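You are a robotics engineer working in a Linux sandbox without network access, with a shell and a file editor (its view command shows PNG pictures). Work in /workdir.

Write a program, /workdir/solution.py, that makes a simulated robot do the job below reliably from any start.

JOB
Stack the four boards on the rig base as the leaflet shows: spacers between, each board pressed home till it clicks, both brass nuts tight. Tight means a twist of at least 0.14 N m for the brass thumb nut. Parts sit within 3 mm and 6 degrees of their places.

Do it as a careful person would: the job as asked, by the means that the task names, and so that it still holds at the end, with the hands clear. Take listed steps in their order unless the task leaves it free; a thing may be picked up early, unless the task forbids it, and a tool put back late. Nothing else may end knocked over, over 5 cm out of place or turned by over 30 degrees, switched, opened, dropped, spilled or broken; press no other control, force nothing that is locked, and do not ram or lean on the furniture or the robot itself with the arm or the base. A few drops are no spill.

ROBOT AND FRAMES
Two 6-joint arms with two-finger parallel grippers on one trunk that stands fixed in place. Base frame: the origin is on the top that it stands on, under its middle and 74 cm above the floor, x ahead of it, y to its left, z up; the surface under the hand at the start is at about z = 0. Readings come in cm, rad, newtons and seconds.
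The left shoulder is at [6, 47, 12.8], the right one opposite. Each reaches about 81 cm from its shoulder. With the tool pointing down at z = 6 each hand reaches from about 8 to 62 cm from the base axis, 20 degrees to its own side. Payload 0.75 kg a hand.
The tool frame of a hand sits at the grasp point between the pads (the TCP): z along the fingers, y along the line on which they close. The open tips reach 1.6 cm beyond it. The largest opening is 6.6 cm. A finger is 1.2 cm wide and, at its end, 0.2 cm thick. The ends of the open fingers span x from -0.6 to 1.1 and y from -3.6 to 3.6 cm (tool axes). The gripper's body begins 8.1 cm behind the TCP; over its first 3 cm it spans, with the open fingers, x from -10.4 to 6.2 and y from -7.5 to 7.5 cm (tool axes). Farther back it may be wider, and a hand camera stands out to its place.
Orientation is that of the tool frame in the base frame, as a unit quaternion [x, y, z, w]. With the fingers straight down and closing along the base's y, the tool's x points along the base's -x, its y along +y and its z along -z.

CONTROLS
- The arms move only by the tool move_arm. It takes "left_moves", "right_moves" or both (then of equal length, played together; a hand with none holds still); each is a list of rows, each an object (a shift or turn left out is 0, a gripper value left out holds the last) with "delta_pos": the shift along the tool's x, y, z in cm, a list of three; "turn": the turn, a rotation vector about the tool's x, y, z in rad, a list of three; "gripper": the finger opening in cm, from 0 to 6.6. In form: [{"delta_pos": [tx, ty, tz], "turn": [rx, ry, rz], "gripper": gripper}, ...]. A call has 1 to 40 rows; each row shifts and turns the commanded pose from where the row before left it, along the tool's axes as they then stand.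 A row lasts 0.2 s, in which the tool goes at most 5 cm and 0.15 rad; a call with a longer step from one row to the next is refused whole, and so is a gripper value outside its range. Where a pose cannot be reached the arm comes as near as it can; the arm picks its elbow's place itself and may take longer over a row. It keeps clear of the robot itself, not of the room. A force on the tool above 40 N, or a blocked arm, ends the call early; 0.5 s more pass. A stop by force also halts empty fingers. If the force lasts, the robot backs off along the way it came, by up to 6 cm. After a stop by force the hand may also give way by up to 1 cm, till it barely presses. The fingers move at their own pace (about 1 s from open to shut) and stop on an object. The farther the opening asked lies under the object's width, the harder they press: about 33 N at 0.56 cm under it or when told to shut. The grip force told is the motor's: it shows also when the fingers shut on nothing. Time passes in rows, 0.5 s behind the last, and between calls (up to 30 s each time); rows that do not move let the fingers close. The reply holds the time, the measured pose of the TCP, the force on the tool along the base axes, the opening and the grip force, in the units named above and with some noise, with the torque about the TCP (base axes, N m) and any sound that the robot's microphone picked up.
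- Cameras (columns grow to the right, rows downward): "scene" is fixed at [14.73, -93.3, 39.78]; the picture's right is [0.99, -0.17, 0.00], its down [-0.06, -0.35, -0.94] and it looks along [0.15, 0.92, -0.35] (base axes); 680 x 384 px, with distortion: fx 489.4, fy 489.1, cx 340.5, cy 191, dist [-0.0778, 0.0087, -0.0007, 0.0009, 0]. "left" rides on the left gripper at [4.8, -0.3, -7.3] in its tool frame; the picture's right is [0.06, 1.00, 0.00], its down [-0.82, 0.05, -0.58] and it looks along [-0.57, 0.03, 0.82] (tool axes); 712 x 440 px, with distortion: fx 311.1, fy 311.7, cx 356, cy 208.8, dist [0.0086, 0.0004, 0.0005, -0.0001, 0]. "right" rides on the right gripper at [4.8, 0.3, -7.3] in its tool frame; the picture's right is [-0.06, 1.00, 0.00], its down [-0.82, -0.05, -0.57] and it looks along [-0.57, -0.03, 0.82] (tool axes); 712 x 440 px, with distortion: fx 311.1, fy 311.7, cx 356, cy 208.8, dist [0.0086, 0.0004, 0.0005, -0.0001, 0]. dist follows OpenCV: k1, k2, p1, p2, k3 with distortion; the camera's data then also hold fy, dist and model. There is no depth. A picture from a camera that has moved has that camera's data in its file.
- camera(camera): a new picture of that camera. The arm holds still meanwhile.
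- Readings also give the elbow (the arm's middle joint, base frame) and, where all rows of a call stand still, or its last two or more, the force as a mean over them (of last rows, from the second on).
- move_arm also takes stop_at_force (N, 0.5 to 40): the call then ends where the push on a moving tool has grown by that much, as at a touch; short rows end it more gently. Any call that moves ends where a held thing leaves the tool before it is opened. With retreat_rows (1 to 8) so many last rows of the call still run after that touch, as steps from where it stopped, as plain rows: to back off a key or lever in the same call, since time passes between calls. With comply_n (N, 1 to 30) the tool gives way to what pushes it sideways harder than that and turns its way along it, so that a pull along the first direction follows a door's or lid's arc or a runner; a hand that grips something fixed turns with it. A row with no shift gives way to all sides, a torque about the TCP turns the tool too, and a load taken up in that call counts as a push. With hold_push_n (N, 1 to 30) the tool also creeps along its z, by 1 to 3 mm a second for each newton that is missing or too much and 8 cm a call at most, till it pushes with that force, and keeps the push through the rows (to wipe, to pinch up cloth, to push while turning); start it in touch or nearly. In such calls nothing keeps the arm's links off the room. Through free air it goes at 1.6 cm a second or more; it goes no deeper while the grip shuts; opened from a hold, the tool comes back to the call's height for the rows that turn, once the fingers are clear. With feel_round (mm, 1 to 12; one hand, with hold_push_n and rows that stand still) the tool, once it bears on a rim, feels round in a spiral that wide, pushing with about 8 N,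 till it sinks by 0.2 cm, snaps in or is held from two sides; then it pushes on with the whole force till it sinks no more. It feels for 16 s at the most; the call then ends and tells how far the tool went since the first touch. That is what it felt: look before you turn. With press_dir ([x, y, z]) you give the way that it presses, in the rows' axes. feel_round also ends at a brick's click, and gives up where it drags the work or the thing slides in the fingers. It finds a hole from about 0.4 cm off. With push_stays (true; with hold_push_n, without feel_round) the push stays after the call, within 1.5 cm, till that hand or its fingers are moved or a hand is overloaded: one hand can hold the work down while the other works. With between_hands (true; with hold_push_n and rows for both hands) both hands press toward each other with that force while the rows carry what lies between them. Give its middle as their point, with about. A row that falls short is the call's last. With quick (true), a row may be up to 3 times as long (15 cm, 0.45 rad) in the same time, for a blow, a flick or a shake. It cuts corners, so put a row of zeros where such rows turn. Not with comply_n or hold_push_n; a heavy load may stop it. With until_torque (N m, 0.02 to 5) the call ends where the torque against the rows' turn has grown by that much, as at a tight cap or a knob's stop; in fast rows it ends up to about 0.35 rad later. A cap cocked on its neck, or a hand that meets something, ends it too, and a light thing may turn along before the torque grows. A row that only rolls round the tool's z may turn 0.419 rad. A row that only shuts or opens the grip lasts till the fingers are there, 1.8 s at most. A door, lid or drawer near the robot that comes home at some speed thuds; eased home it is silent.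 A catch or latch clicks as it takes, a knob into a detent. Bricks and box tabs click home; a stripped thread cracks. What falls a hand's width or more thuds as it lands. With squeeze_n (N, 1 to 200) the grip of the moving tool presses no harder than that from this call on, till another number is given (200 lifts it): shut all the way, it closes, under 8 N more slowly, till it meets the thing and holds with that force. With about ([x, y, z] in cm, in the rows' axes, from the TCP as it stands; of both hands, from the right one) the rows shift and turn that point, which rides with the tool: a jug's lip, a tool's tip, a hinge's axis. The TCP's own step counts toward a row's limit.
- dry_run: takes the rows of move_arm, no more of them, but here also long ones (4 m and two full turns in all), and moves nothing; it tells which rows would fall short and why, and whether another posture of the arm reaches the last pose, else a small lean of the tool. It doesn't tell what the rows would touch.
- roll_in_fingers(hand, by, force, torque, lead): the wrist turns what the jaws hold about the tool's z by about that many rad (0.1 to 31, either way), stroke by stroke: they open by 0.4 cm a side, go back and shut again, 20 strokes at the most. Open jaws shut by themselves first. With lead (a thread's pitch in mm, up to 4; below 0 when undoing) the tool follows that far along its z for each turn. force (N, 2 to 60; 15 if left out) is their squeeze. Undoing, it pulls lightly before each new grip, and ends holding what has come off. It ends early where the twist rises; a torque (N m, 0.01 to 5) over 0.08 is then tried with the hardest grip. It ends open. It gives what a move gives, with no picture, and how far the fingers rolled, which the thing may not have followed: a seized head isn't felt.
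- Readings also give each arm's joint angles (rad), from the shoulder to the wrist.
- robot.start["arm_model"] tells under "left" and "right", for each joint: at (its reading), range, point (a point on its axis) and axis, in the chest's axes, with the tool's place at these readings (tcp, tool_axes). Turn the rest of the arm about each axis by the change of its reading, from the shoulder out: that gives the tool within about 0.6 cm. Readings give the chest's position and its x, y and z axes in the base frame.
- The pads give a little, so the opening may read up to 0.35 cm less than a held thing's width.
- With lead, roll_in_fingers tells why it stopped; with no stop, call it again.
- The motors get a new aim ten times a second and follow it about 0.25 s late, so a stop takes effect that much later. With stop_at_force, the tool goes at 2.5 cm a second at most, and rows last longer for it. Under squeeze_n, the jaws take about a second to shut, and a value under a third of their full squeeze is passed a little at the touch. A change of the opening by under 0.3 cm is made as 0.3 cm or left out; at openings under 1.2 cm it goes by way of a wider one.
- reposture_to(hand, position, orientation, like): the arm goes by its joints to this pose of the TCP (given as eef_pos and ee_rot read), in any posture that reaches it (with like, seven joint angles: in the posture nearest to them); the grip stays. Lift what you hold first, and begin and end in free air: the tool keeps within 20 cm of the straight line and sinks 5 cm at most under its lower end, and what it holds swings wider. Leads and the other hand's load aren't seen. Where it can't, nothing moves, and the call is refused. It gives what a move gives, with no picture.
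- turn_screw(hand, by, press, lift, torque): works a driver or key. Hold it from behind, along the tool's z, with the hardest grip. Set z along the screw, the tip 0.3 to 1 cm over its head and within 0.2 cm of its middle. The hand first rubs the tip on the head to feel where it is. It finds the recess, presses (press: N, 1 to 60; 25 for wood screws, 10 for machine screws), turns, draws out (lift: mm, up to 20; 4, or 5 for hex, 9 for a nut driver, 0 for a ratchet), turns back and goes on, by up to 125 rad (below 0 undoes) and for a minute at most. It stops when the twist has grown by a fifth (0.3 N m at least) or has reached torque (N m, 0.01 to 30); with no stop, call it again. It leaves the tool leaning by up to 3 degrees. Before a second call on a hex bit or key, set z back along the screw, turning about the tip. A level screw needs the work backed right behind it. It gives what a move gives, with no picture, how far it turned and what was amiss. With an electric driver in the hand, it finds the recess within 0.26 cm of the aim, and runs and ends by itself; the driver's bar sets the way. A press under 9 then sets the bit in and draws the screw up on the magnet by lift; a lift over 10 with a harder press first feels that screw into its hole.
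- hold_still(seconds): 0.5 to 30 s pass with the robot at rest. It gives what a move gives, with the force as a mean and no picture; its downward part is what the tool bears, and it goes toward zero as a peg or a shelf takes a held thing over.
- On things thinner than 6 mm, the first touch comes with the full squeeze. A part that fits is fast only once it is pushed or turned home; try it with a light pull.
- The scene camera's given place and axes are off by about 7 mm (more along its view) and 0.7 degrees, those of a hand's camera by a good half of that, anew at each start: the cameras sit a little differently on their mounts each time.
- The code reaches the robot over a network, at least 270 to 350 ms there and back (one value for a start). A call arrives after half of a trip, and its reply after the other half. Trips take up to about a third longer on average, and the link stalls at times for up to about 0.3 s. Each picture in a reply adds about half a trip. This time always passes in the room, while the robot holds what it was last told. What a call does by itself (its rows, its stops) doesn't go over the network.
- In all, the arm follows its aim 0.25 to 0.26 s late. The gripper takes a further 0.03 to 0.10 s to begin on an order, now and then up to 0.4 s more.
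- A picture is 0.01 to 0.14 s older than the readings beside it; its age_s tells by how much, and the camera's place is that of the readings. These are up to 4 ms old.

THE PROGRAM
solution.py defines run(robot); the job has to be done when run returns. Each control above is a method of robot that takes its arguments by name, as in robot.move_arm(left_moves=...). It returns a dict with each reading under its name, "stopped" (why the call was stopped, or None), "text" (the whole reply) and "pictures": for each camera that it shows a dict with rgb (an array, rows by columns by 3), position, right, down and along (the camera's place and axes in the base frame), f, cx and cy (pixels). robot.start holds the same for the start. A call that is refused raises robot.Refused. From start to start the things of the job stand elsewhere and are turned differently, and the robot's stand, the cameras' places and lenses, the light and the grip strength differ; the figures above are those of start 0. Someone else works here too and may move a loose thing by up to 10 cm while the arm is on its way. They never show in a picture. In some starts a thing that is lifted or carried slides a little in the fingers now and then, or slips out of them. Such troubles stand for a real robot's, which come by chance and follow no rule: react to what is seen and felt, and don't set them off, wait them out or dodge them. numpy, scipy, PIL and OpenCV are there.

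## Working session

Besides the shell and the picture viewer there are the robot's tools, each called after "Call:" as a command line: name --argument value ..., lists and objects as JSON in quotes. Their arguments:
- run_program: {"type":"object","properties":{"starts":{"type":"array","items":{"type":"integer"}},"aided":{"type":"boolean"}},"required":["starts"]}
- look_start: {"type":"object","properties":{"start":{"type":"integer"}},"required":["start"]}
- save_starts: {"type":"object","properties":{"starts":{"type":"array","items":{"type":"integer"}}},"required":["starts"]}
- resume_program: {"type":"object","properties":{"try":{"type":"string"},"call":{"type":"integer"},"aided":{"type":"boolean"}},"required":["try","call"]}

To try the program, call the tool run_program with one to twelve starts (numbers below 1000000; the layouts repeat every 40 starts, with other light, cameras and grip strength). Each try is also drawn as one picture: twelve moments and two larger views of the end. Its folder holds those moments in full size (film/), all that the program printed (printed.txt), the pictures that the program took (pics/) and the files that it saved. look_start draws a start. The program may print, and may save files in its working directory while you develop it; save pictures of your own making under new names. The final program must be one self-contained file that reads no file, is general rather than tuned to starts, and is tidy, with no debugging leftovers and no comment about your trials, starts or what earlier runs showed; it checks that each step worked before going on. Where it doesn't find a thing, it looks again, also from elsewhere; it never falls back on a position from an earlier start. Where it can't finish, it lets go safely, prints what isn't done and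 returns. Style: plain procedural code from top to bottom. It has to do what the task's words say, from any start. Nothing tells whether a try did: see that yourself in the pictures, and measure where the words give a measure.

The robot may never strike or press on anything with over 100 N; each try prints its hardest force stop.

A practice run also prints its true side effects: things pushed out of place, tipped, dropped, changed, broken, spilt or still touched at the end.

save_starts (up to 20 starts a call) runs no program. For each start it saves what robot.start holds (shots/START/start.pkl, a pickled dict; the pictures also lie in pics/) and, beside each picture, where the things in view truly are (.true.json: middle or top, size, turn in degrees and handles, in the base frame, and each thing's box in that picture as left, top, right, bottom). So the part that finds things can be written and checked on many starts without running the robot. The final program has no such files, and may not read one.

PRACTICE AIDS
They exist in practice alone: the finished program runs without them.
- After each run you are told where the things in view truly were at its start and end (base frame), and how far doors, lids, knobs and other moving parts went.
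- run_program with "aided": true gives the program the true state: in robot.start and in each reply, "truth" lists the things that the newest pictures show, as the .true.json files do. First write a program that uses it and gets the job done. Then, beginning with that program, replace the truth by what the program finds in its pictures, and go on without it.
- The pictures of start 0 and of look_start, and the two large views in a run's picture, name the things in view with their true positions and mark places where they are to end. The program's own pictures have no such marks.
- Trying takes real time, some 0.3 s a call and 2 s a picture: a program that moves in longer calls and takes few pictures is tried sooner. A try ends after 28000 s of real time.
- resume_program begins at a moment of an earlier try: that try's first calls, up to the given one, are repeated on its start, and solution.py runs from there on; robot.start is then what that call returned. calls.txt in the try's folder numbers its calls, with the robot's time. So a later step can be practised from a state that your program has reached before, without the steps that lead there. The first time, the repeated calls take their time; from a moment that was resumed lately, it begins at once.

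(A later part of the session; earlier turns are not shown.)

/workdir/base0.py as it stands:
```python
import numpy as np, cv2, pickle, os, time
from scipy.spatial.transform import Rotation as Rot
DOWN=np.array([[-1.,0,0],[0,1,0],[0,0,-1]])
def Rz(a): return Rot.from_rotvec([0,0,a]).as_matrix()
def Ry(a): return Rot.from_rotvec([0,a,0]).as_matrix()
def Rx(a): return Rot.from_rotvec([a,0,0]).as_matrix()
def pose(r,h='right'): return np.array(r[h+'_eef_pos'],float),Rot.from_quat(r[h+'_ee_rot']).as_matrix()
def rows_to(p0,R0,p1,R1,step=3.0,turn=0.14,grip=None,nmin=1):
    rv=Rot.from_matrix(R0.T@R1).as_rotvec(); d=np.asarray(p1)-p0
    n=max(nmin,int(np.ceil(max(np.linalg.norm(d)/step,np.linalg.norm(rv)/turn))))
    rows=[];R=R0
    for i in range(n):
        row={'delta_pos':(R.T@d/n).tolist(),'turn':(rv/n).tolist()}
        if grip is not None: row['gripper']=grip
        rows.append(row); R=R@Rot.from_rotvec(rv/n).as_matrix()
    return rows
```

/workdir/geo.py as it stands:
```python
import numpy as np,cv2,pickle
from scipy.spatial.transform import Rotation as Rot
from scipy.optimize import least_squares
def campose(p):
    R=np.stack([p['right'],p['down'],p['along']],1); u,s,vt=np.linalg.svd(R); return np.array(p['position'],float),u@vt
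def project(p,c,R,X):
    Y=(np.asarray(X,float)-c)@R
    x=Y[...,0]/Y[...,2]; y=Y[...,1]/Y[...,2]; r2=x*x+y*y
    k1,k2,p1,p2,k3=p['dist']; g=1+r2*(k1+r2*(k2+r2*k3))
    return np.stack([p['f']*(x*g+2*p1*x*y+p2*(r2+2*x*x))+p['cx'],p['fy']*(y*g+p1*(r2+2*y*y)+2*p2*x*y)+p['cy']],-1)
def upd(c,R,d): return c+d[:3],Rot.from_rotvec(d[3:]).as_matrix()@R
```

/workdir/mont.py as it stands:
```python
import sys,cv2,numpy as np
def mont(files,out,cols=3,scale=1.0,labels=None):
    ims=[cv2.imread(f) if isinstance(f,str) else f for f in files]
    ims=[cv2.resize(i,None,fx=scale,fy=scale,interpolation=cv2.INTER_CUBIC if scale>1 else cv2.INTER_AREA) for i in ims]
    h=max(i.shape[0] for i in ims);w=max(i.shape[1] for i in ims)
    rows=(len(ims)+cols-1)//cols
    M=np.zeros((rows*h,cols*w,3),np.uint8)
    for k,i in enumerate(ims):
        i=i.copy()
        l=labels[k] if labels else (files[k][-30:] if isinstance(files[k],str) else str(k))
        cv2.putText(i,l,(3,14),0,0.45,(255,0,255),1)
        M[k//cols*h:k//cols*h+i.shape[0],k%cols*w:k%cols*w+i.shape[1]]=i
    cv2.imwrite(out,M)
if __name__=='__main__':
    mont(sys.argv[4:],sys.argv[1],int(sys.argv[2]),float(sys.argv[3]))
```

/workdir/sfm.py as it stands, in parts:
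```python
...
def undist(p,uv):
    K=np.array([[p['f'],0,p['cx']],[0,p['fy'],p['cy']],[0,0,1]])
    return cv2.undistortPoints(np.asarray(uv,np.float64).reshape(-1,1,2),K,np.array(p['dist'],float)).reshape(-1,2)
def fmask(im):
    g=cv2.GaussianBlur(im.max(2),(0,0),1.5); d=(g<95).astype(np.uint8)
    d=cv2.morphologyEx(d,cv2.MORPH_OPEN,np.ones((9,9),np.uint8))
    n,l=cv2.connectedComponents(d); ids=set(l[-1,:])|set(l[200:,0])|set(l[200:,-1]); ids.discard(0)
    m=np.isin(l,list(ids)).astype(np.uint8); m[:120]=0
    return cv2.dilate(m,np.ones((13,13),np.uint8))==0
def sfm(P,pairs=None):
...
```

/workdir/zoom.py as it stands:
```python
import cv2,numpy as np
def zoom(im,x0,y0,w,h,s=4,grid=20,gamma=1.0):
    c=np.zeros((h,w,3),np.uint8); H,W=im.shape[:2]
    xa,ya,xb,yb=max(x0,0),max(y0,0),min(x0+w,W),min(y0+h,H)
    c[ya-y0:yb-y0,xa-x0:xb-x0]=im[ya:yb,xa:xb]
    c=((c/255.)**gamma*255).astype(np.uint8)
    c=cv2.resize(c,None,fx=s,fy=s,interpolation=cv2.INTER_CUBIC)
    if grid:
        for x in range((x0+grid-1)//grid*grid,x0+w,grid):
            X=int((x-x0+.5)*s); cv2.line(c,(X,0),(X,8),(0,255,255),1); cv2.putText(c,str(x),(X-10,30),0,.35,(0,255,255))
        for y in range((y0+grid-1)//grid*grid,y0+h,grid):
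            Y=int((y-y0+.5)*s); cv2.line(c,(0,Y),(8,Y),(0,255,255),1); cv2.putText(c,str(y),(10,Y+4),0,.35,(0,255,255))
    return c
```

```bash
cd /workdir; cat > ba2.py <<'EOF'
from geo import *
from sfm import undist,fmask
from mont import mont
L=pickle.load(open('runs/005_start0/log.pkl','rb'))
P=[c['pictures']['right'] for t,r,c in L]
C,Rs,X=pickle.load(open('tmp/sfm5.pkl','rb'))
def tri(o):
    A=np.zeros((3,3));b=np.zeros(3)
    for i,uv in o:
        d=Rs[i]@np.r_[undist(P[i],uv)[0],1]; d/=np.linalg.norm(d); M=np.eye(3)-np.outer(d,d); A+=M;b+=M@C[i]
    x=np.linalg.solve(A,b); return x,np.array([np.linalg.norm(project(P[i],C[i],Rs[i],x)-uv) for i,uv in o])
# hole-centre candidates: dark dot inside a bright ring
def dots(im):
    g=im.astype(np.float32)[:,:,:2].mean(2); out=[]
    best=np.zeros_like(g)
    for s in (1.6,2.2,3.0):
        r=cv2.GaussianBlur(g,(0,0),s*1.6)-cv2.GaussianBlur(g,(0,0),s)
        best=np.maximum(best,r)
    pk=(best==cv2.dilate(best,np.ones((9,9))))&(best>14)&fmask(im)
    for y,x in zip(*np.nonzero(pk)):
        if 8<x<703 and 8<y<431:
            a=best[y,x-1:x+2];b=best[y-1:y+2,x]
            out.append((x+(a[0]-a[2])/2/(a[0]-2*a[1]+a[2]),y+(b[0]-b[2])/2/(b[0]-2*b[1]+b[2])))
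    return np.array(out)
D=[dots(p['rgb']) for p in P]
i=14; c,R=C[i],Rs[i]
seeds={'sp1':(271,55,[28.0,-29.1,1.5]),'sp2':(350,7,[25.3,-23.9,1.5]),'sp3':(515,12,[25.8,-13.7,1.5]),'nut':(424,49,[27.8,-19.2,1.7]),'b1':(88,147,None),'b2':(201,137,None),'r1':(576,128,None),'r2':(703,132,None)}
Q={}
for n,(u,v,t) in seeds.items():
    uv=D[i][np.linalg.norm(D[i]-[u,v],axis=1).argmin()]
    d=R@np.r_[undist(P[i],uv)[0],1]; bs=[]
    for s in np.arange(15,30,.05):
        x=c+d*s; o=[]
        for j in range(28):
            e=np.linalg.norm(D[j]-project(P[j],C[j],Rs[j],x),axis=1)
            if e.min()<2: o.append((j,D[j][e.argmin()]))
        if len(o)>len(bs): bs=o
    x,e=tri(bs); Q[n]=x; print(n,x.round(2),len(bs),e.mean().round(2),t)
print(np.linalg.norm(Q['b1']-Q['b2']),np.linalg.norm(Q['r1']-Q['r2']))
A=np.array([Q['sp1'],Q['sp2'],Q['sp3'],Q['nut'],(Q['b1']+Q['b2'])/2,(Q['r1']+Q['r2'])/2]);B=np.array([seeds[n][2] for n in('sp1','sp2','sp3','nut')]+[[34.1,-38.7,1],[33.4,-4.6,1]])
def f(v):
    e=(v[6]*A@Rot.from_rotvec(v[3:6]).as_matrix().T+v[:3]-B); e[4:,2]-=v[7]-1; 
    pl=v[6]*np.array([Q[k] for k in('b1','b2','r1','r2')])@Rot.from_rotvec(v[3:6]).as_matrix().T+v[:3]
    return np.r_[e.ravel(),pl[:,2]-v[7]]
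r=least_squares(f,[0,0,0,0,0,0,1,1]); print(r.x,r.fun.round(2))
v=r.x;G=Rot.from_rotvec(v[3:6]).as_matrix()
C2=v[6]*C@G.T+v[:3];R2=G@Rs
pickle.dump((C2,R2,v[6]*X@G.T+v[:3]),open('tmp/sfm5b.pkl','wb'))
EOF
python3 ba2.py
```

```text
sp1 [ 27.17 -27.99   1.03] 6 0.29 [28.0, -29.1, 1.5]
sp2 [ 27.42 -19.5    0.85] 4 0.62 [25.3, -23.9, 1.5]
sp3 [ 25.81 -12.43   1.23] 3 0.3 [25.8, -13.7, 1.5]
nut [ 27.55 -18.06   1.39] 7 0.14 [27.8, -19.2, 1.7]
b1 [ 32.53 -45.86  -3.07] 2 0.25 None
b2 [ 32.19 -33.82   0.86] 8 0.26 None
r1 [32.79 -7.74  1.02] 4 0.1 None
r2 [31.52 -1.99  1.64] 4 1.04 None
12.66783286963199 5.920250100244957
[ 0.67468986 -3.24581352 -4.72148529 -0.06999483 -0.14709024  0.04852063
  0.97354808  1.52265684] [-0.17  0.19  0.59  2.44  3.22 -0.15  0.04 -0.18 -0.52 -0.07 -0.04  0.08
 -0.46 -1.58  0.09 -1.79 -1.61 -0.09 -1.35  1.53 -0.1  -0.08]
```

```bash
cd /workdir; cat > ba3.py <<'EOF'
from geo import *
L=pickle.load(open('runs/005_start0/log.pkl','rb'))
P=[c['pictures']['right'] for t,r,c in L]
C,Rs,X=pickle.load(open('tmp/sfm5.pkl','rb'))
np.set_printoptions(suppress=True,linewidth=200,precision=2)
for i in range(28):
    r=L[i][1]; p=np.array(r['right_eef_pos']); c,R=campose(P[i]); E=Rs[i]@R.T
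    tcp=C[i]+E@(p-c)
    print(i,'tcp read',p,'err',tcp-p,'rot',np.degrees(Rot.from_matrix(E).as_rotvec()),np.array(r['right_joint angles'])[[0,1,3,4,5,6]],r['right_wrist_force'],r['right_ft_torque'])
EOF
python3 ba3.py
```

```text
0 tcp read [ 37.61 -21.53  14.59] err [ 0.12 -0.26 -0.23] rot [-1.25 -0.42 -0.79] [0.68 0.17 1.62 0.   1.33 0.68] [0.1, 1.4, 3.4] [-0.13, 0.0, -0.07]
1 tcp read [ 37.83 -21.78  14.09] err [ 0.09 -0.28 -0.26] rot [-1.22 -0.39 -0.79] [0.67 0.19 1.62 0.   1.33 0.67] [-6.8, -4.1, -1.0] [-0.07, -0.03, -0.12]
2 tcp read [ 38.44 -21.76  14.01] err [ 0.1  -0.29 -0.23] rot [-1.21 -0.35 -0.81] [0.66 0.2  1.6  0.   1.33 0.66] [-7.1, -4.1, -2.1] [0.04, -0.14, -0.09]
3 tcp read [ 38.47 -21.75  14.03] err [ 0.1  -0.31 -0.23] rot [-1.2  -0.35 -0.81] [0.66 0.2  1.6  0.   1.33 0.66] [3.1, 1.9, 0.9] [-0.08, 0.01, 0.06]
4 tcp read [ 37.95 -21.71  13.55] err [ 0.09 -0.29 -0.26] rot [-1.19 -0.38 -0.79] [0.67 0.2  1.62 0.   1.32 0.67] [9.2, 6.4, 0.4] [-0.1, 0.06, 0.1]
5 tcp read [ 37.77 -21.53  13.59] err [ 0.1  -0.26 -0.25] rot [-1.19 -0.39 -0.76] [0.68 0.2  1.62 0.   1.32 0.68] [-1.3, -1.9, -3.1] [0.06, -0.09, 0.11]
6 tcp read [ 37.63 -21.05  13.9 ] err [ 0.13 -0.28 -0.22] rot [-1.23 -0.47 -0.79] [0.69 0.2  1.61 0.   1.33 0.69] [-5.9, -5.9, -2.5] [0.04, -0.09, 0.08]
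7 tcp read [ 37.73 -20.99  14.  ] err [ 0.13 -0.27 -0.22] rot [-1.24 -0.47 -0.79] [0.69 0.2  1.61 0.   1.33 0.69] [1.4, 1.2, 1.0] [-0.04, 0.02, -0.01]
8 tcp read [ 37.69 -21.44  13.57] err [ 0.11 -0.26 -0.26] rot [-1.2  -0.36 -0.78] [0.68 0.2  1.62 0.   1.32 0.68] [8.3, 6.1, 1.0] [-0.12, 0.07, -0.13]
9 tcp read [ 37.55 -21.59  13.72] err [ 0.09 -0.28 -0.25] rot [-1.19 -0.42 -0.77] [0.68 0.2  1.62 0.   1.33 0.68] [1.6, 2.9, -3.1] [0.02, -0.07, -0.07]
10 tcp read [ 37.46 -21.73  14.19] err [ 0.09 -0.24 -0.25] rot [-1.18 -0.38 -0.77] [0.68 0.19 1.62 0.   1.35 0.68] [-1.0, 1.2, -5.8] [0.03, -0.1, -0.09]
11 tcp read [ 37.66 -21.58  14.26] err [ 0.09 -0.28 -0.26] rot [-1.21 -0.38 -0.79] [0.68 0.19 1.61 0.   1.34 0.68] [6.1, 5.1, 0.0] [-0.06, 0.04, -0.07]
12 tcp read [ 37.77 -21.54  14.06] err [ 0.1  -0.29 -0.25] rot [-1.23 -0.42 -0.8 ] [0.67 0.19 1.62 0.   1.32 0.68] [4.0, 3.8, 1.8] [-0.07, 0.06, -0.08]
13 tcp read [ 37.14 -22.04  13.5 ] err [ 0.07 -0.23 -0.28] rot [-1.2  -0.39 -0.76] [0.67 0.18 1.66 0.   1.32 0.68] [6.8, 6.8, 1.5] [-0.02, 0.08, -0.09]
14 tcp read [ 33.85 -22.27  15.32] err [-0.06 -0.05 -0.36] rot [-0.46 -0.31 -0.45] [0.62 0.24 1.54 0.2  1.63 0.6 ] [-8.1, -4.3, -2.9] [-0.04, -0.1, -0.07]
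15 tcp read [ 37.04 -21.01  13.76] err [ 0.34  0.24 -0.27] rot [-0.65 -0.53 -0.73] [0.69 0.2  1.62 0.01 1.33 0.  ] [8.2, 6.6, 0.3] [0.04, 0.08, -0.13]
16 tcp read [ 34.31 -22.94  15.4 ] err [ 0.15  0.32 -0.29] rot [-0.32 -0.13 -0.89] [ 0.7   0.29  1.47 -0.    1.72 -0.  ] [-6.3, -5.3, -2.1] [0.08, 0.01, -0.04]
17 tcp read [ 35.5  -20.09  13.56] err [ 0.22  0.91 -0.29] rot [-0.24  0.04 -0.77] [ 0.74  0.18  1.65 -0.    1.33 -0.83] [7.0, 6.9, 1.5] [-0.12, 0.02, -0.09]
18 tcp read [ 35.4  -23.69  15.3 ] err [ 0.05  0.77 -0.27] rot [-0.44  0.37 -1.28] [ 0.8   0.23  1.56 -0.24  1.59 -0.75] [-5.7, -7.8, -2.9] [0.1, 0.03, 0.13]
19 tcp read [ 36.7  -22.67  13.65] err [-0.38 -0.44 -0.25] rot [-1.53  0.02 -0.76] [0.67 0.15 1.68 0.   1.32 1.36] [7.1, 6.7, 0.3] [-0.01, 0.11, 0.07]
20 tcp read [ 34.31 -21.45  15.14] err [-0.56 -0.22 -0.45] rot [-0.75 -0.42 -0.23] [0.56 0.15 1.68 0.33 1.42 1.21] [-5.6, -2.5, -2.6] [-0.06, -0.11, -0.14]
21 tcp read [ 35.95 -23.35  14.06] err [-1.06 -0.18 -0.29] rot [-1.61  0.55 -0.8 ] [0.66 0.11 1.73 0.01 1.3  2.23] [3.9, 1.9, 0.3] [0.09, -0.05, 0.05]
22 tcp read [ 35.31 -20.69  14.84] err [-1.05  0.09 -0.61] rot [-1.37 -0.04 -0.24] [0.59 0.02 1.85 0.31 1.1  2.04] [5.9, 6.2, 0.6] [-0.12, 0.08, -0.06]
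23 tcp read [ 35.36 -18.15  13.23] err [ 0.28 -0.14 -0.26] rot [-1.33 -0.59 -0.77] [0.77 0.21 1.62 0.01 1.3  0.78] [-5.6, -4.7, -1.6] [-0.01, 0.09, -0.11]
24 tcp read [ 35.8  -25.62  12.81] err [-0.11 -0.15 -0.31] rot [-1.13 -0.38 -0.74] [0.62 0.08 1.81 0.   1.25 0.62] [6.5, 6.2, 1.2] [-0.05, 0.08, -0.08]
25 tcp read [ 35.44 -26.2   13.  ] err [-0.09  0.9  -0.38] rot [-0.1   0.45 -0.73] [ 0.62  0.05  1.84 -0.    1.24 -0.96] [5.6, 5.9, 0.2] [0.02, -0.06, -0.08]
26 tcp read [ 35.36 -18.38  13.22] err [ 0.3   0.89 -0.28] rot [-0.27 -0.15 -0.75] [ 0.77  0.21  1.62 -0.    1.31 -0.8 ] [-5.5, -6.1, -2.6] [0.12, 0.0, 0.08]
27 tcp read [ 35.46 -21.52  14.82] err [ 0.07 -0.18 -0.26] rot [-1.26 -0.55 -0.77] [0.71 0.13 1.67 0.   1.34 0.71] [3.5, 3.2, -0.3] [0.01, -0.14, 0.13]
```

```bash
cd /workdir; python3 - <<'EOF'
import pickle,cv2
from mont import mont
from zoom import zoom
L=pickle.load(open('runs/005_start0/log.pkl','rb'))
ims=[c['pictures']['right']['rgb'][:,:,::-1] for t,r,c in L]
a=cv2.imread('runs/004_start0/pics/026_right.png');b=cv2.imread('runs/004_start0/pics/028_right.png')
mont([zoom(a,190,20,330,220,2,50),zoom(a,280,220,220,146,3,50),zoom(ims[17],240,185,220,146,3,50),zoom(ims[28],0,40,220,146,3,50),zoom(ims[25],480,0,220,146,3,50),zoom(b,240,70,220,146,3,50)],'tmp/m1.png',3,1,['']*6)
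EOF
```

```text
(no output)
```

View /workdir/tmp/m1.png

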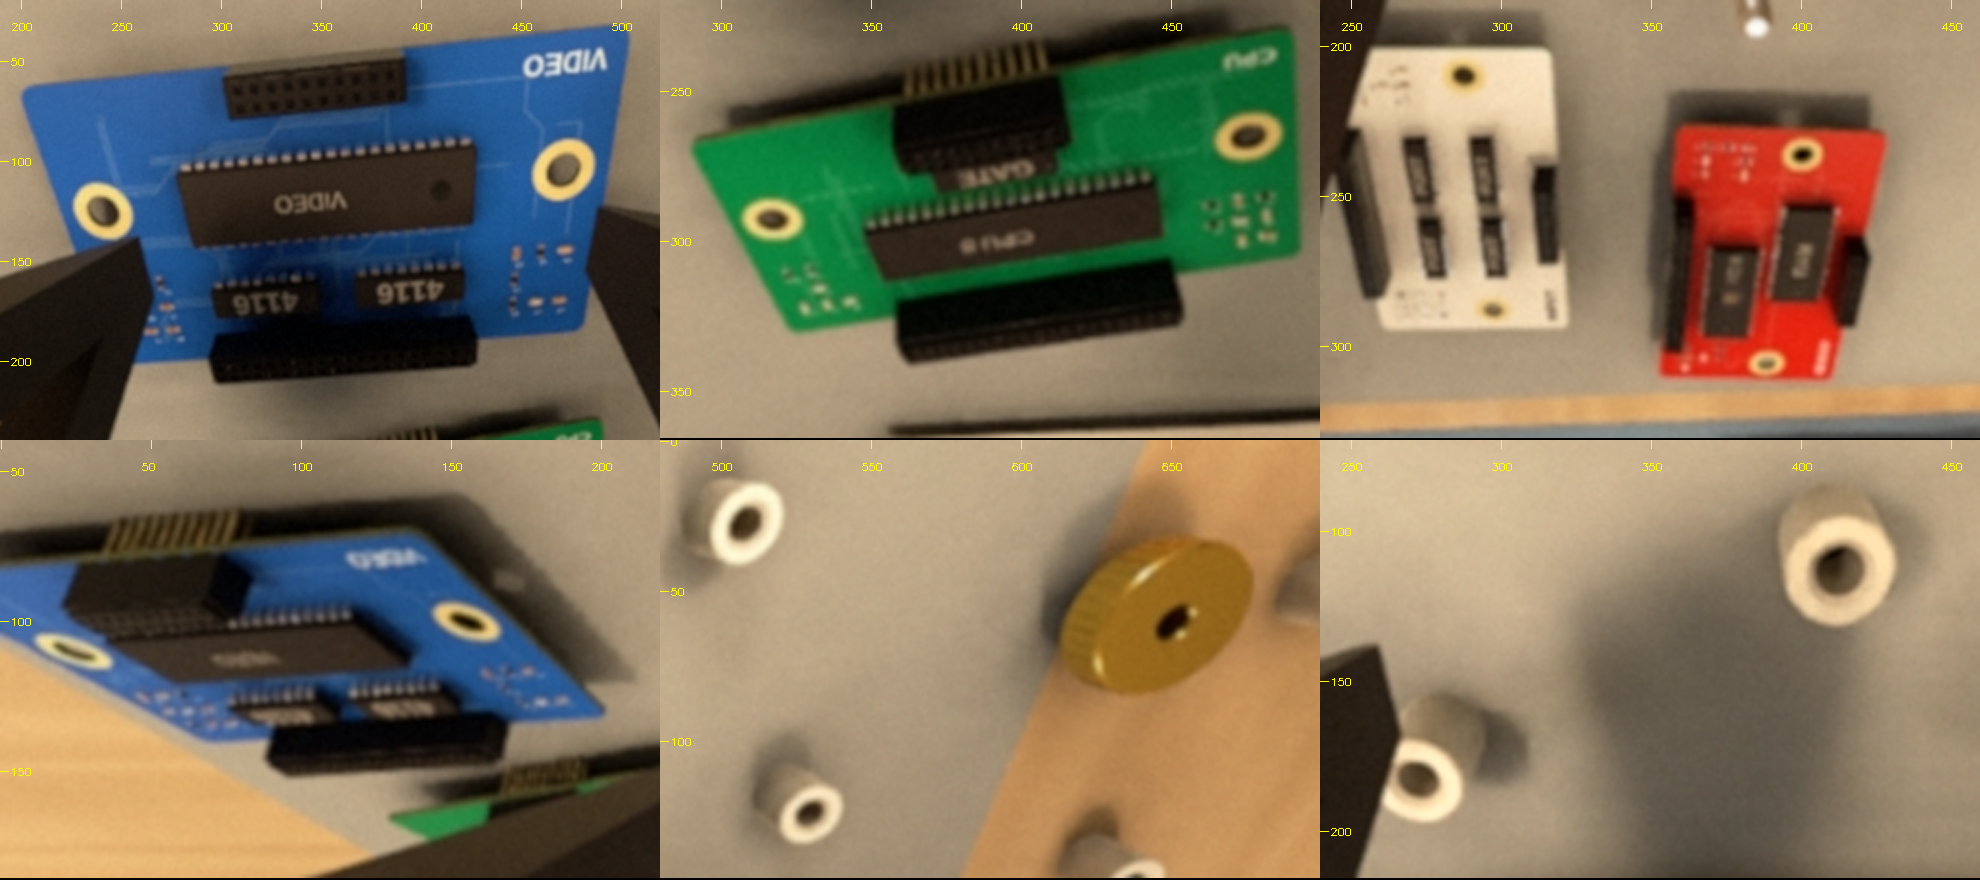

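```bash
cd /workdir; cat > ba4.py <<'EOF'
from geo import *
from sfm import undist,fmask
from mont import mont
from zoom import zoom
np.set_printoptions(suppress=True,linewidth=200,precision=3)
L=pickle.load(open('runs/005_start0/log.pkl','rb'))
P=[c['pictures']['right'] for t,r,c in L]
C,Rs,X=pickle.load(open('tmp/sfm5.pkl','rb'))
c,R=upd(*campose(P[14]),np.r_[2.27,-.79,.4,np.radians([-.61,4.49,2.52])])
G=R@Rs[14].T; C=(C-C[14])@G.T+c; Rs=G@Rs
views=[2,8]+list(range(13,28))
I={i:P[i]['rgb'].astype(np.float32) for i in views}; MK={i:fmask(P[i]['rgb']) for i in views}
def line(a,b,n,w):
    a,b=np.array(a,float),np.array(b,float); t=np.linspace(0,1,n)[:,None]; d=(b-a)/np.linalg.norm(b-a)
    return np.c_[a+(b-a)*t,np.tile([d[1],-d[0],0],(n,1)),np.tile(w,(n,1))]
def rect(x0,hx,hy,z,w,m=.4,n=12):
    return np.vstack([line([x0+hx,-hy+m,z],[x0+hx,hy-m,z],n,w),line([x0+hx-m,hy,z],[x0-hx+m,hy,z],n,w),line([x0-hx,hy-m,z],[x0-hx,-hy+m,z],n,w),line([x0-hx+m,-hy,z],[x0+hx-m,-hy,z],n,w)])
def circ(x,y,z,r,w,n=16):
    a=np.arange(n)*2*np.pi/n; return np.c_[x+r*np.cos(a),y+r*np.sin(a),np.full(n,z),np.cos(a),np.sin(a),0*a,np.tile(w,(n,1))]
def meas(i,M,k):
    uv=project(P[i],C[i],Rs[i],M[:,:3]); t=project(P[i],C[i],Rs[i],M[:,:3]+.01*np.cross(M[:,3:6],[0,0,1]))-uv
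    o=project(P[i],C[i],Rs[i],M[:,:3]+.01*M[:,3:6])-uv
    n=np.c_[t[:,1],-t[:,0]]; n/=np.linalg.norm(n,axis=1)[:,None]; n*=np.sign((n*o).sum(1))[:,None]
    s=np.arange(-k-1,k+1.01,.25); q=(uv[:,None]+n[:,None]*s[:,None]).astype(np.float32)
    pr=(cv2.remap(I[i],q[...,0],q[...,1],cv2.INTER_CUBIC)*M[:,None,6:9]).sum(2)
    g=pr[:,:-6]-pr[:,6:]; j=g[:,1:-1].argmax(1)+1; a=np.arange(len(M)); g0,g1,g2=g[a,j-1],g[a,j],g[a,j+1]
    d=s[j+3]+.25*np.clip((g0-g2)/(2*(g0-2*g1+g2)-1e-6),-1,1)
    u=uv.round().astype(int); ins=(u[:,0]>4)&(u[:,0]<707)&(u[:,1]>4)&(u[:,1]<435)&((M[:,:3]-C[i])@Rs[i][:,2]>3)
    ok=ins&MK[i][u[:,1].clip(0,439),u[:,0].clip(0,711)]&(g1>10)&(g1>=g0)&(g1>=g2)
    return uv+n*d[:,None],n,ok
def place(M,v):
    G=Rot.from_rotvec(v[3:6]).as_matrix(); return np.c_[M[:,:3]@G.T+v[:3],M[:,3:6]@G.T,M[:,6:]]
def fit(f,v,ks=(6,5,4,3,2,2),prior=None):
    v=np.array(v,float); v0=v.copy()
    for k in ks:
        O={i:meas(i,f(v),k) for i in views}
        def res(v):
            M=f(v); return np.concatenate([((project(P[i],C[i],Rs[i],M[ok,:3])-q[ok])*n[ok]).sum(1) for i,(q,n,ok) in O.items()]+[(v-v0)*.5])
        r=least_squares(res,v,loss='cauchy',f_scale=k/6,max_nfev=15); v=r.x
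    print('n',len(r.fun),'med',np.median(np.abs(r.fun)).round(3)); return v
gr=np.ones(3)/3
if __name__=='__main__':
    def rig(v):
        h1,px,py,p0,bx,by,sx,sy,hs,rs=v[6:]
        return place(np.vstack([rect(p0,px,py,h1,gr),rect(0,bx,by,0,-gr)]+[circ(a*sx,b*sy,hs,rs,gr,10) for a in(-1,1) for b in(-1,1)]),v)
    vr=fit(rig,[35.9,-22,1.9,0,0,0,-.7,4.7,7,-.4,3.4,5.85,2.98,5.47,.05,.25]); print('rig',vr)
    out={'rig':vr}; Ms=[rig(vr)]
    for nm,(x,y,a),w,wr in (('blue',(34.1,-38.7,4),[-.7,0,.7],[.7,.3,-.3]),('red',(33.4,-4.6,-4),[.7,-.7,0],[0,.8,.2]),('green',(42.8,-36.8,14),[-.7,.7,0],[.8,.2,0]),('white',(41.9,-7.4,-2),gr,[0,0,-1])):
        def brd(v):
            bx,by,hx,hy,ro,ri=v[6:]
            return place(np.vstack([rect(0,bx,by,0,w)]+[circ(hx,b*hy,0,ro,wr) for b in(-1,1)]+[circ(hx,b*hy,0,ri,-gr) for b in(-1,1)]),v)
        v=fit(brd,[x,y,1.2,0,0,np.radians(a),2.8,5,-.4,4.2,.55,.25],(9,8,6,5,4,3,2,2,2)); print(nm,v); out[nm]=v; Ms.append(brd(v))
    for x,y in((28,-29.1),(25.3,-23.9),(25.8,-13.7)):
        sp=lambda v:np.vstack([circ(*v[:3],v[3],gr),circ(*v[:3],v[4],-gr)])
        v=fit(sp,[x,y,1.5,.55,.27],(9,8,6,5,4,3,2,2,2)); print('sp',v); Ms.append(sp(v)); out[x]=v
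    sp=lambda v:np.vstack([circ(*v[:3],v[3],[.5,.5,-1]),circ(*v[:3],v[4],-gr)])
    v=fit(sp,[27.8,-19.2,1.7,1.15,.22],(9,8,6,5,4,3,2,2,2)); print('nut',v); Ms.append(sp(v)); out['nut']=v
    pickle.dump(out,open('tmp/geo.pkl','wb'))
    o=[]
    for i in (14,18):
        im=cv2.resize(P[i]['rgb'][:,:,::-1],None,fx=1.4,fy=1.4,interpolation=cv2.INTER_CUBIC)
        for u in (project(P[i],C[i],Rs[i],np.vstack(Ms)[:,:3])+.5)*1.4: cv2.circle(im,(int(u[0]),int(u[1])),1,(255,0,255),-1)
        o.append(im)
    mont(o,'tmp/m1.png',2)
EOF
time python3 ba4.py
```

```text
n 1590 med 0.178
rig [ 35.622 -22.012   2.185   0.003   0.073  -0.001  -0.742   4.659   6.988  -0.007   3.41    5.838   2.975   5.385   0.145   0.26 ]
n 668 med 0.175
blue [ 34.211 -38.829   1.653  -0.003   0.071   0.075   2.808   5.007  -0.616   4.194   0.544   0.271]
n 553 med 0.213
red [33.468 -4.449  1.714  0.004  0.074 -0.075  2.83   5.053 -0.618  4.233  0.557  0.26 ]
n 998 med 0.186
green [ 42.886 -36.876   1.05    0.011   0.069   0.245   2.792   5.034  -0.595   4.233   0.554   0.265]
n 923 med 0.204
white [42.037 -7.218  1.05   0.005  0.066 -0.031  2.849  5.079 -0.61   4.245  0.283  0.274]
n 192 med 0.171
sp [ 28.012 -29.143   2.333   0.616   0.267]
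n 149 med 0.282
sp [ 25.763 -23.898   2.556   0.18   -0.179]
n 82 med 0.227
sp [ 26.112 -13.995   2.581   0.179  -0.178]
n 203 med 0.205
nut [ 27.887 -19.2     2.588   1.284   0.275]
real	0m6.898s
user	0m9.200s
sys	0m0.264s
```

View /workdir/tmp/m1.png

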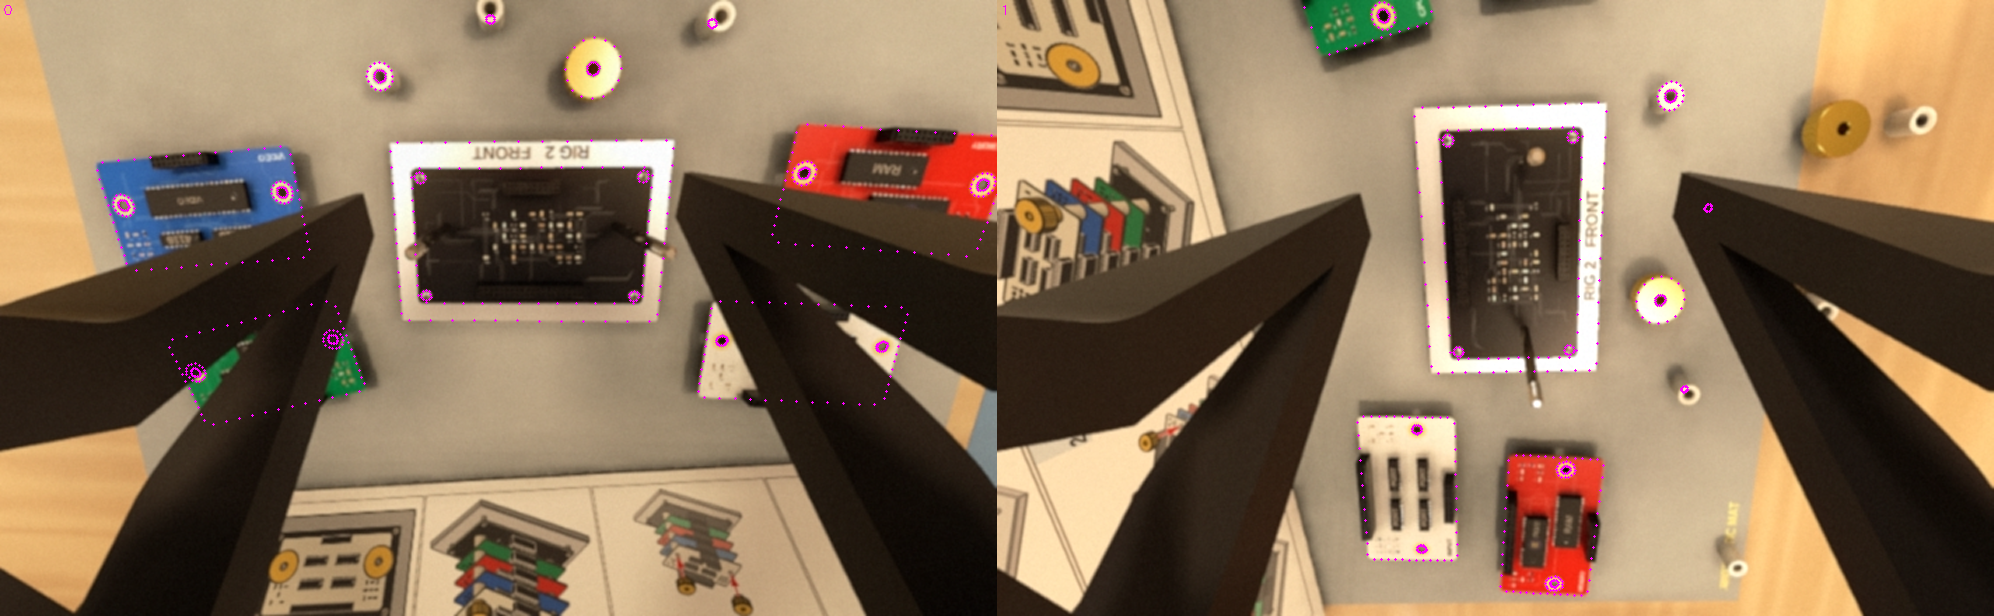

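```bash
cd /workdir; cat > ba5.py <<'EOF'
from ba4 import *
import ba4
o=pickle.load(open('tmp/geo.pkl','rb')); vr=o['rig']
G=Rot.from_rotvec(vr[3:6]).as_matrix().T
S=1/1.004
def tf(x): return S*(np.asarray(x)-vr[:3])@G.T+[35.5,-22,0]
z0=tf(o[28][:3])[2]-1.5
for k in o: print(k,tf(o[k][:3])-[0,0,z0])
C[:]=tf(C)-[0,0,z0]; Rs[:]=G@Rs
pickle.dump((C,Rs),open('tmp/sfm5c.pkl','wb'))
for x,y in((28,-29.1),(25.3,-23.9),(25.8,-13.7)):
    sp=lambda v:np.vstack([circ(*v[:3],v[3],gr),circ(*v[:3],v[4],-gr)])
    v=fit(sp,[x,y,1.5,.6,.27],(3,2,2,2)); print('sp',v)
def tri(o):
    A=np.zeros((3,3));b=np.zeros(3)
    for i,uv in o:
        d=Rs[i]@np.r_[undist(P[i],uv)[0],1]; d/=np.linalg.norm(d); M=np.eye(3)-np.outer(d,d); A+=M;b+=M@C[i]
    x=np.linalg.solve(A,b); return x,np.array([np.linalg.norm(project(P[i],C[i],Rs[i],x)-uv) for i,uv in o])
for i in [0]+list(range(13,28)):
    r=L[i][1]; p=np.array(r['right_eef_pos']); c,R=campose(P[i]); E=Rs[i]@R.T
    tcp=C[i]+E@(p-c)
    print(i,'tcp read',p,'err',tcp-p,'rot',np.degrees(Rot.from_matrix(E).as_rotvec()))
ims=[]
for i in (13,14,15,17,18,19,21,22,23,24,25,26):
  for sy in (-1,1):
    tip=np.array([34.9,-22+4.2*sy,9.6]); u=project(P[i],C[i],Rs[i],tip)
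    if not(5<u[0]<705 and 5<u[1]<430): continue
    x0,y0=int(u[0])-20,int(u[1])-24
    im=zoom(P[i]['rgb'][:,:,::-1],x0,y0,40,40,6,0,.8)
    for z in (9.6,8.8):
      for q in (project(P[i],C[i],Rs[i],circ(tip[0],tip[1],z,.225,gr,12)[:,:3])-[x0,y0]+.5)*6: cv2.circle(im,(int(q[0]),int(q[1])),1,(255,0,255),-1)
    ims.append(im)
mont(ims,'tmp/m1.png',7)
EOF
python3 ba5.py
```

```text
rig [ 35.5   -22.      1.882]
blue [ 34.147 -38.752   1.302]
red [33.384 -4.509  1.204]
green [ 42.807 -36.802   1.326]
white [41.946 -7.263  1.173]
28 [ 27.934 -29.108   1.5  ]
25.3 [ 25.681 -23.884   1.542]
25.8 [ 26.021 -14.021   1.562]
nut [ 27.786 -19.204   1.714]
n 192 med 0.16
sp [ 27.932 -29.107   1.502   0.607   0.263]
n 177 med 0.19
sp [ 25.216 -23.898   1.478   0.604   0.259]
n 105 med 0.188
sp [ 25.748 -13.666   1.538   0.596   0.262]
0 tcp read [ 37.61 -21.53  14.59] err [ 0.653 -0.763 -0.082] rot [-1.666  0.194  2.185]
13 tcp read [ 37.14 -22.04  13.5 ] err [ 0.624 -0.762 -0.115] rot [-1.611  0.228  2.218]
14 tcp read [ 33.85 -22.27  15.32] err [ 0.515 -0.748 -0.173] rot [-0.877  0.328  2.528]
15 tcp read [ 37.04 -21.01  13.76] err [ 0.808 -0.278 -0.123] rot [-1.061  0.101  2.25 ]
16 tcp read [ 34.31 -22.94  15.4 ] err [ 0.739 -0.334 -0.106] rot [-0.746  0.51   2.081]
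17 tcp read [ 35.5  -20.09  13.56] err [ 0.602  0.301 -0.131] rot [-0.67   0.678  2.198]
18 tcp read [ 35.4  -23.69  15.3 ] err [ 0.643  0.171 -0.101] rot [-0.881  1.003  1.693]
19 tcp read [ 36.7  -22.67  13.65] err [ 0.212 -1.03  -0.075] rot [-1.955  0.621  2.217]
20 tcp read [ 34.31 -21.45  15.14] err [-0.024 -0.933 -0.265] rot [-1.162  0.207  2.746]
21 tcp read [ 35.95 -23.35  14.06] err [-0.449 -0.839 -0.093] rot [-2.052  1.15   2.18 ]
22 tcp read [ 35.31 -20.69  14.84] err [-0.576 -0.608 -0.434] rot [-1.787  0.575  2.738]
23 tcp read [ 35.36 -18.15  13.23] err [ 0.633 -0.777 -0.108] rot [-1.742  0.021  2.213]
24 tcp read [ 35.8  -25.62  12.81] err [ 0.623 -0.75  -0.107] rot [-1.542  0.236  2.236]
25 tcp read [ 35.44 -26.2   13.  ] err [ 0.603  0.299 -0.171] rot [-0.541  1.091  2.244]
26 tcp read [ 35.36 -18.38  13.22] err [ 0.593  0.263 -0.131] rot [-0.693  0.484  2.222]
27 tcp read [ 35.46 -21.52  14.82] err [ 0.618 -0.799 -0.091] rot [-1.676  0.066  2.208]
```

View /workdir/tmp/m1.png

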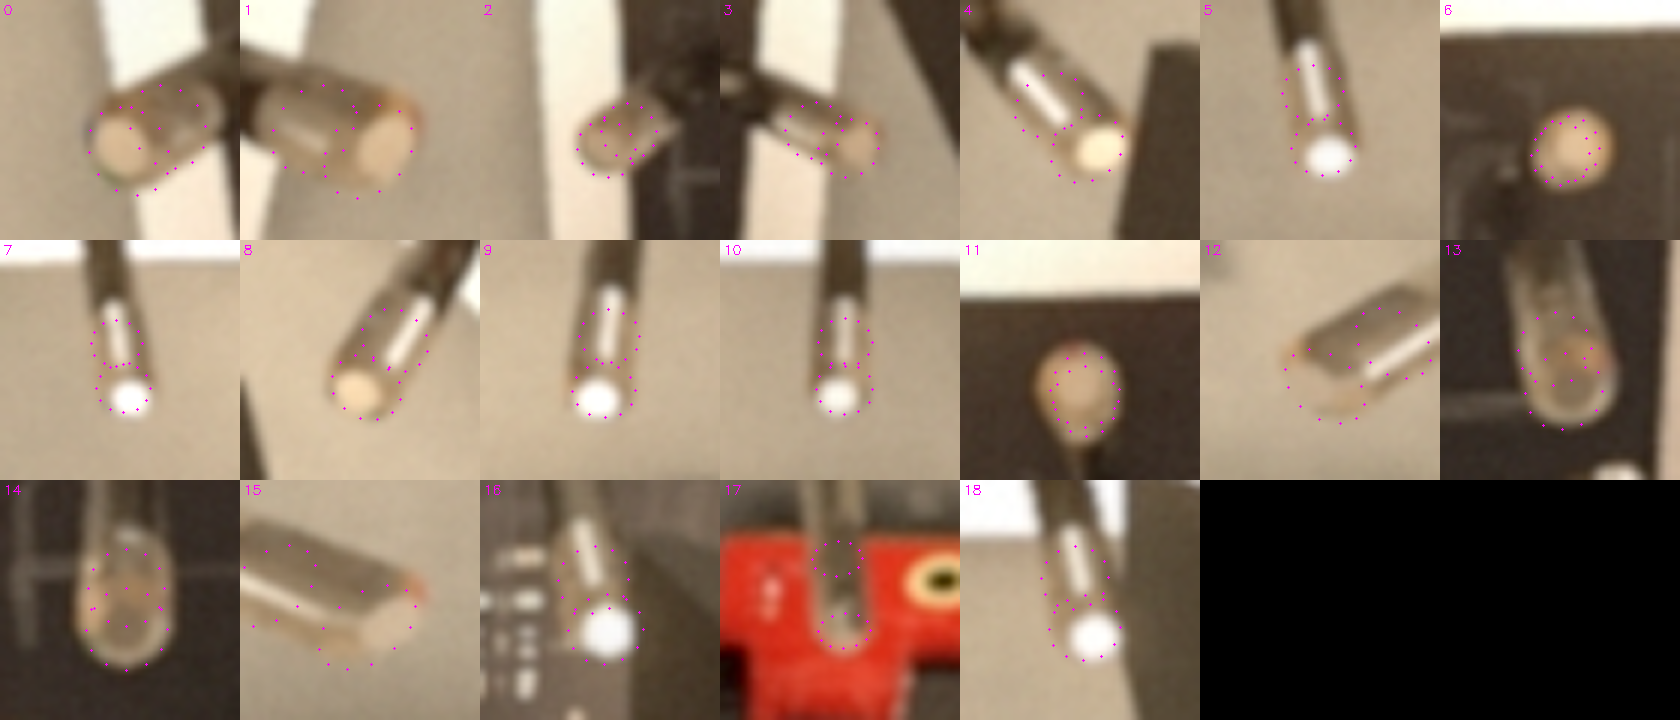

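```bash
cd /workdir
python3 - <<'EOF'
import json,os,numpy as np
for s in range(40):
    if not os.path.exists(f'shots/{s}/start.pkl'): continue
    T={}
    for c in ['scene','left','right']:
        for t in json.load(open(f'shots/{s}/pics/000_{c}.true.json'))['things']: T[(t['name'],tuple(t['centre']))]=t
    r=lambda t:np.hypot(t['centre'][0]-6,t['centre'][1]+47)
    sp=sorted(r(t) for (n,_),t in T.items() if 'spacer' in n)
    A=[t for (n,_),t in T.items() if 'spacer' in n or 'brass' in n]
    d=min(np.hypot(*(np.array(a['centre'])-b['centre'])[:2]) for a in A for b in A if a is not b)
    print(s,'sp %.0f..%.0f'%(sp[0],sp[-1]),'mind %.1f'%d,' '.join('%s%.0f'%(n[0],r(t)) for (n,_),t in sorted(T.items()) if 'board' in n and n[0] in 'rw'),set(t['tilt'] for t in T.values()),end=' | ' if s%2==0 else '\n')
EOF
cat > ex3.py <<'EOF'
def run(robot):
    r=robot.start
    rng=np.random.default_rng(1)
    cp,cR=pose(r); log=[]; pics=[]
    def cmd(p,R,tag='',extra=0,**k):
        nonlocal r,cp,cR
        rows=rows_to(cp,cR,np.array(p,float),R,**k)+[{}]*extra
        r=robot.move_arm(right_moves=rows); cp,cR=np.array(p,float),R
        log.append((tag,cp,cR,{a:b for a,b in r.items() if a not in('truth','pictures','text')}))
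    lp,lR=pose(r,'left')
    robot.move_arm(left_moves=rows_to(lp,lR,np.array([30,40,26.]),DOWN))
    for P,yaw in (([35,-22,15],0),([35,-22,15],1.57),([22,-35,8],0),([36,-8,8],1.57)):
        cmd([cp[0],cp[1],20],cR);cmd([P[0],P[1],20],Rz(yaw)@DOWN)
        for i in range(30):
            s=[.15,.4,1][i%3]
            cmd(P+rng.normal(size=3)*s*.6,Rot.from_rotvec(rng.normal(size=3)*s*.03).as_matrix()@Rz(yaw)@DOWN,'r',extra=2)
    cmd([cp[0],cp[1],20],cR)
    for P,yaw,tilt in (([35,-22,22],0,.5),([30,-22,14],0,0),([22,-30,14],0,0),([18,-20,14],0,0),([22,-8,14],0,0),([22,-8,14],1,0),([33,-6,14],1.57,0),([33,-6,6],1.57,0),([40,-8,14],1.57,0),([44,0,14],1.57,-.5),([35,-20,14],1.57,0),([35,-20,14],-1.57,0),([34,-38,14],-1.57,0),([34,-38,14],1.57,0),([43,-38,14],1.57,0),([43,-38,6],1.57,0),([24,-42,14],1.57,0),([22,-40,14],0.4,0),([22,-40,6],0.4,0),([30,-22,25],0,.4)):
        if P[2]>cp[2]: cmd([cp[0],cp[1],P[2]],cR)
        cmd(P,Rz(yaw)@Ry(tilt)@DOWN,'p',extra=2); pics.append(('p',r,robot.camera(camera='right')))
    pickle.dump((log,robot.start['arm_model']),open('ctl.pkl','wb')); pickle.dump(pics,open('log.pkl','wb'))
EOF
cat base0.py ex3.py > solution.py
```

```text
0 sp 18..48 mind 3.7 r50 w53 {0} | 1 sp 17..49 mind 4.1 r51 w59 {0}
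2 sp 12..49 mind 3.5 r52 w56 {0} | 3 sp 23..29 mind 6.3 r48 w52 {0}
4 sp 23..57 mind 4.8 r47 w52 {0} | 5 sp 13..47 mind 4.1 r52 w59 {0}
6 sp 22..46 mind 3.1 r52 w54 {0} | 7 sp 24..24 mind 8.3 r51 w59 {0}
8 sp 23..45 mind 4.3 r45 w51 {0} | 9 sp 25..33 mind 5.7 r51 w57 {0}
10 sp 20..44 mind 4.4 r49 w56 {0} | 11 sp 14..42 mind 4.6 r54 w55 {0}
12 sp 21..46 mind 3.9 r48 w57 {0} | 13 sp 17..59 mind 3.9 r47 w56 {0}
14 sp 16..62 mind 5.2 r50 w56 {0} | 16 sp 19..43 mind 4.2 r53 w56 {0} | 17 sp 13..44 mind 3.8 r41 w53 {0}
18 sp 12..41 mind 4.0 r45 w49 {0} | 19 sp 22..53 mind 5.1 r58 w62 {0}
20 sp 17..44 mind 5.1 r54 w60 {0} | 21 sp 18..50 mind 4.7 r52 w55 {0}
22 sp 16..58 mind 3.6 r49 w54 {0} | 23 sp 18..46 mind 3.9 r47 w57 {0}
24 sp 22..22 mind 6.6 r48 w53 {0} | 25 sp 26..57 mind 4.1 r61 w66 {0}
26 sp 18..42 mind 3.1 r51 w58 {0} | 27 sp 25..56 mind 4.5 r59 w64 {0}
28 sp 17..50 mind 3.8 r50 w54 {0} | 29 sp 18..52 mind 5.1 r49 w54 {0}
30 sp 13..42 mind 4.6 r45 w51 {0} | 31 sp 15..41 mind 3.5 r47 w56 {0}
32 sp 13..48 mind 3.4 r54 w60 {0} | 33 sp 19..46 mind 4.3 r49 w58 {0}
34 sp 15..26 mind 5.0 r50 w57 {0} | 35 sp 15..50 mind 3.8 r49 w50 {0}
36 sp 17..45 mind 3.5 r48 w52 {0} | 37 sp 15..46 mind 5.5 r54 w52 {0}
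38 sp 22..45 mind 3.6 r48 w50 {0} | 39 sp 42..42 mind 6.4 r51 w55 {0}
```

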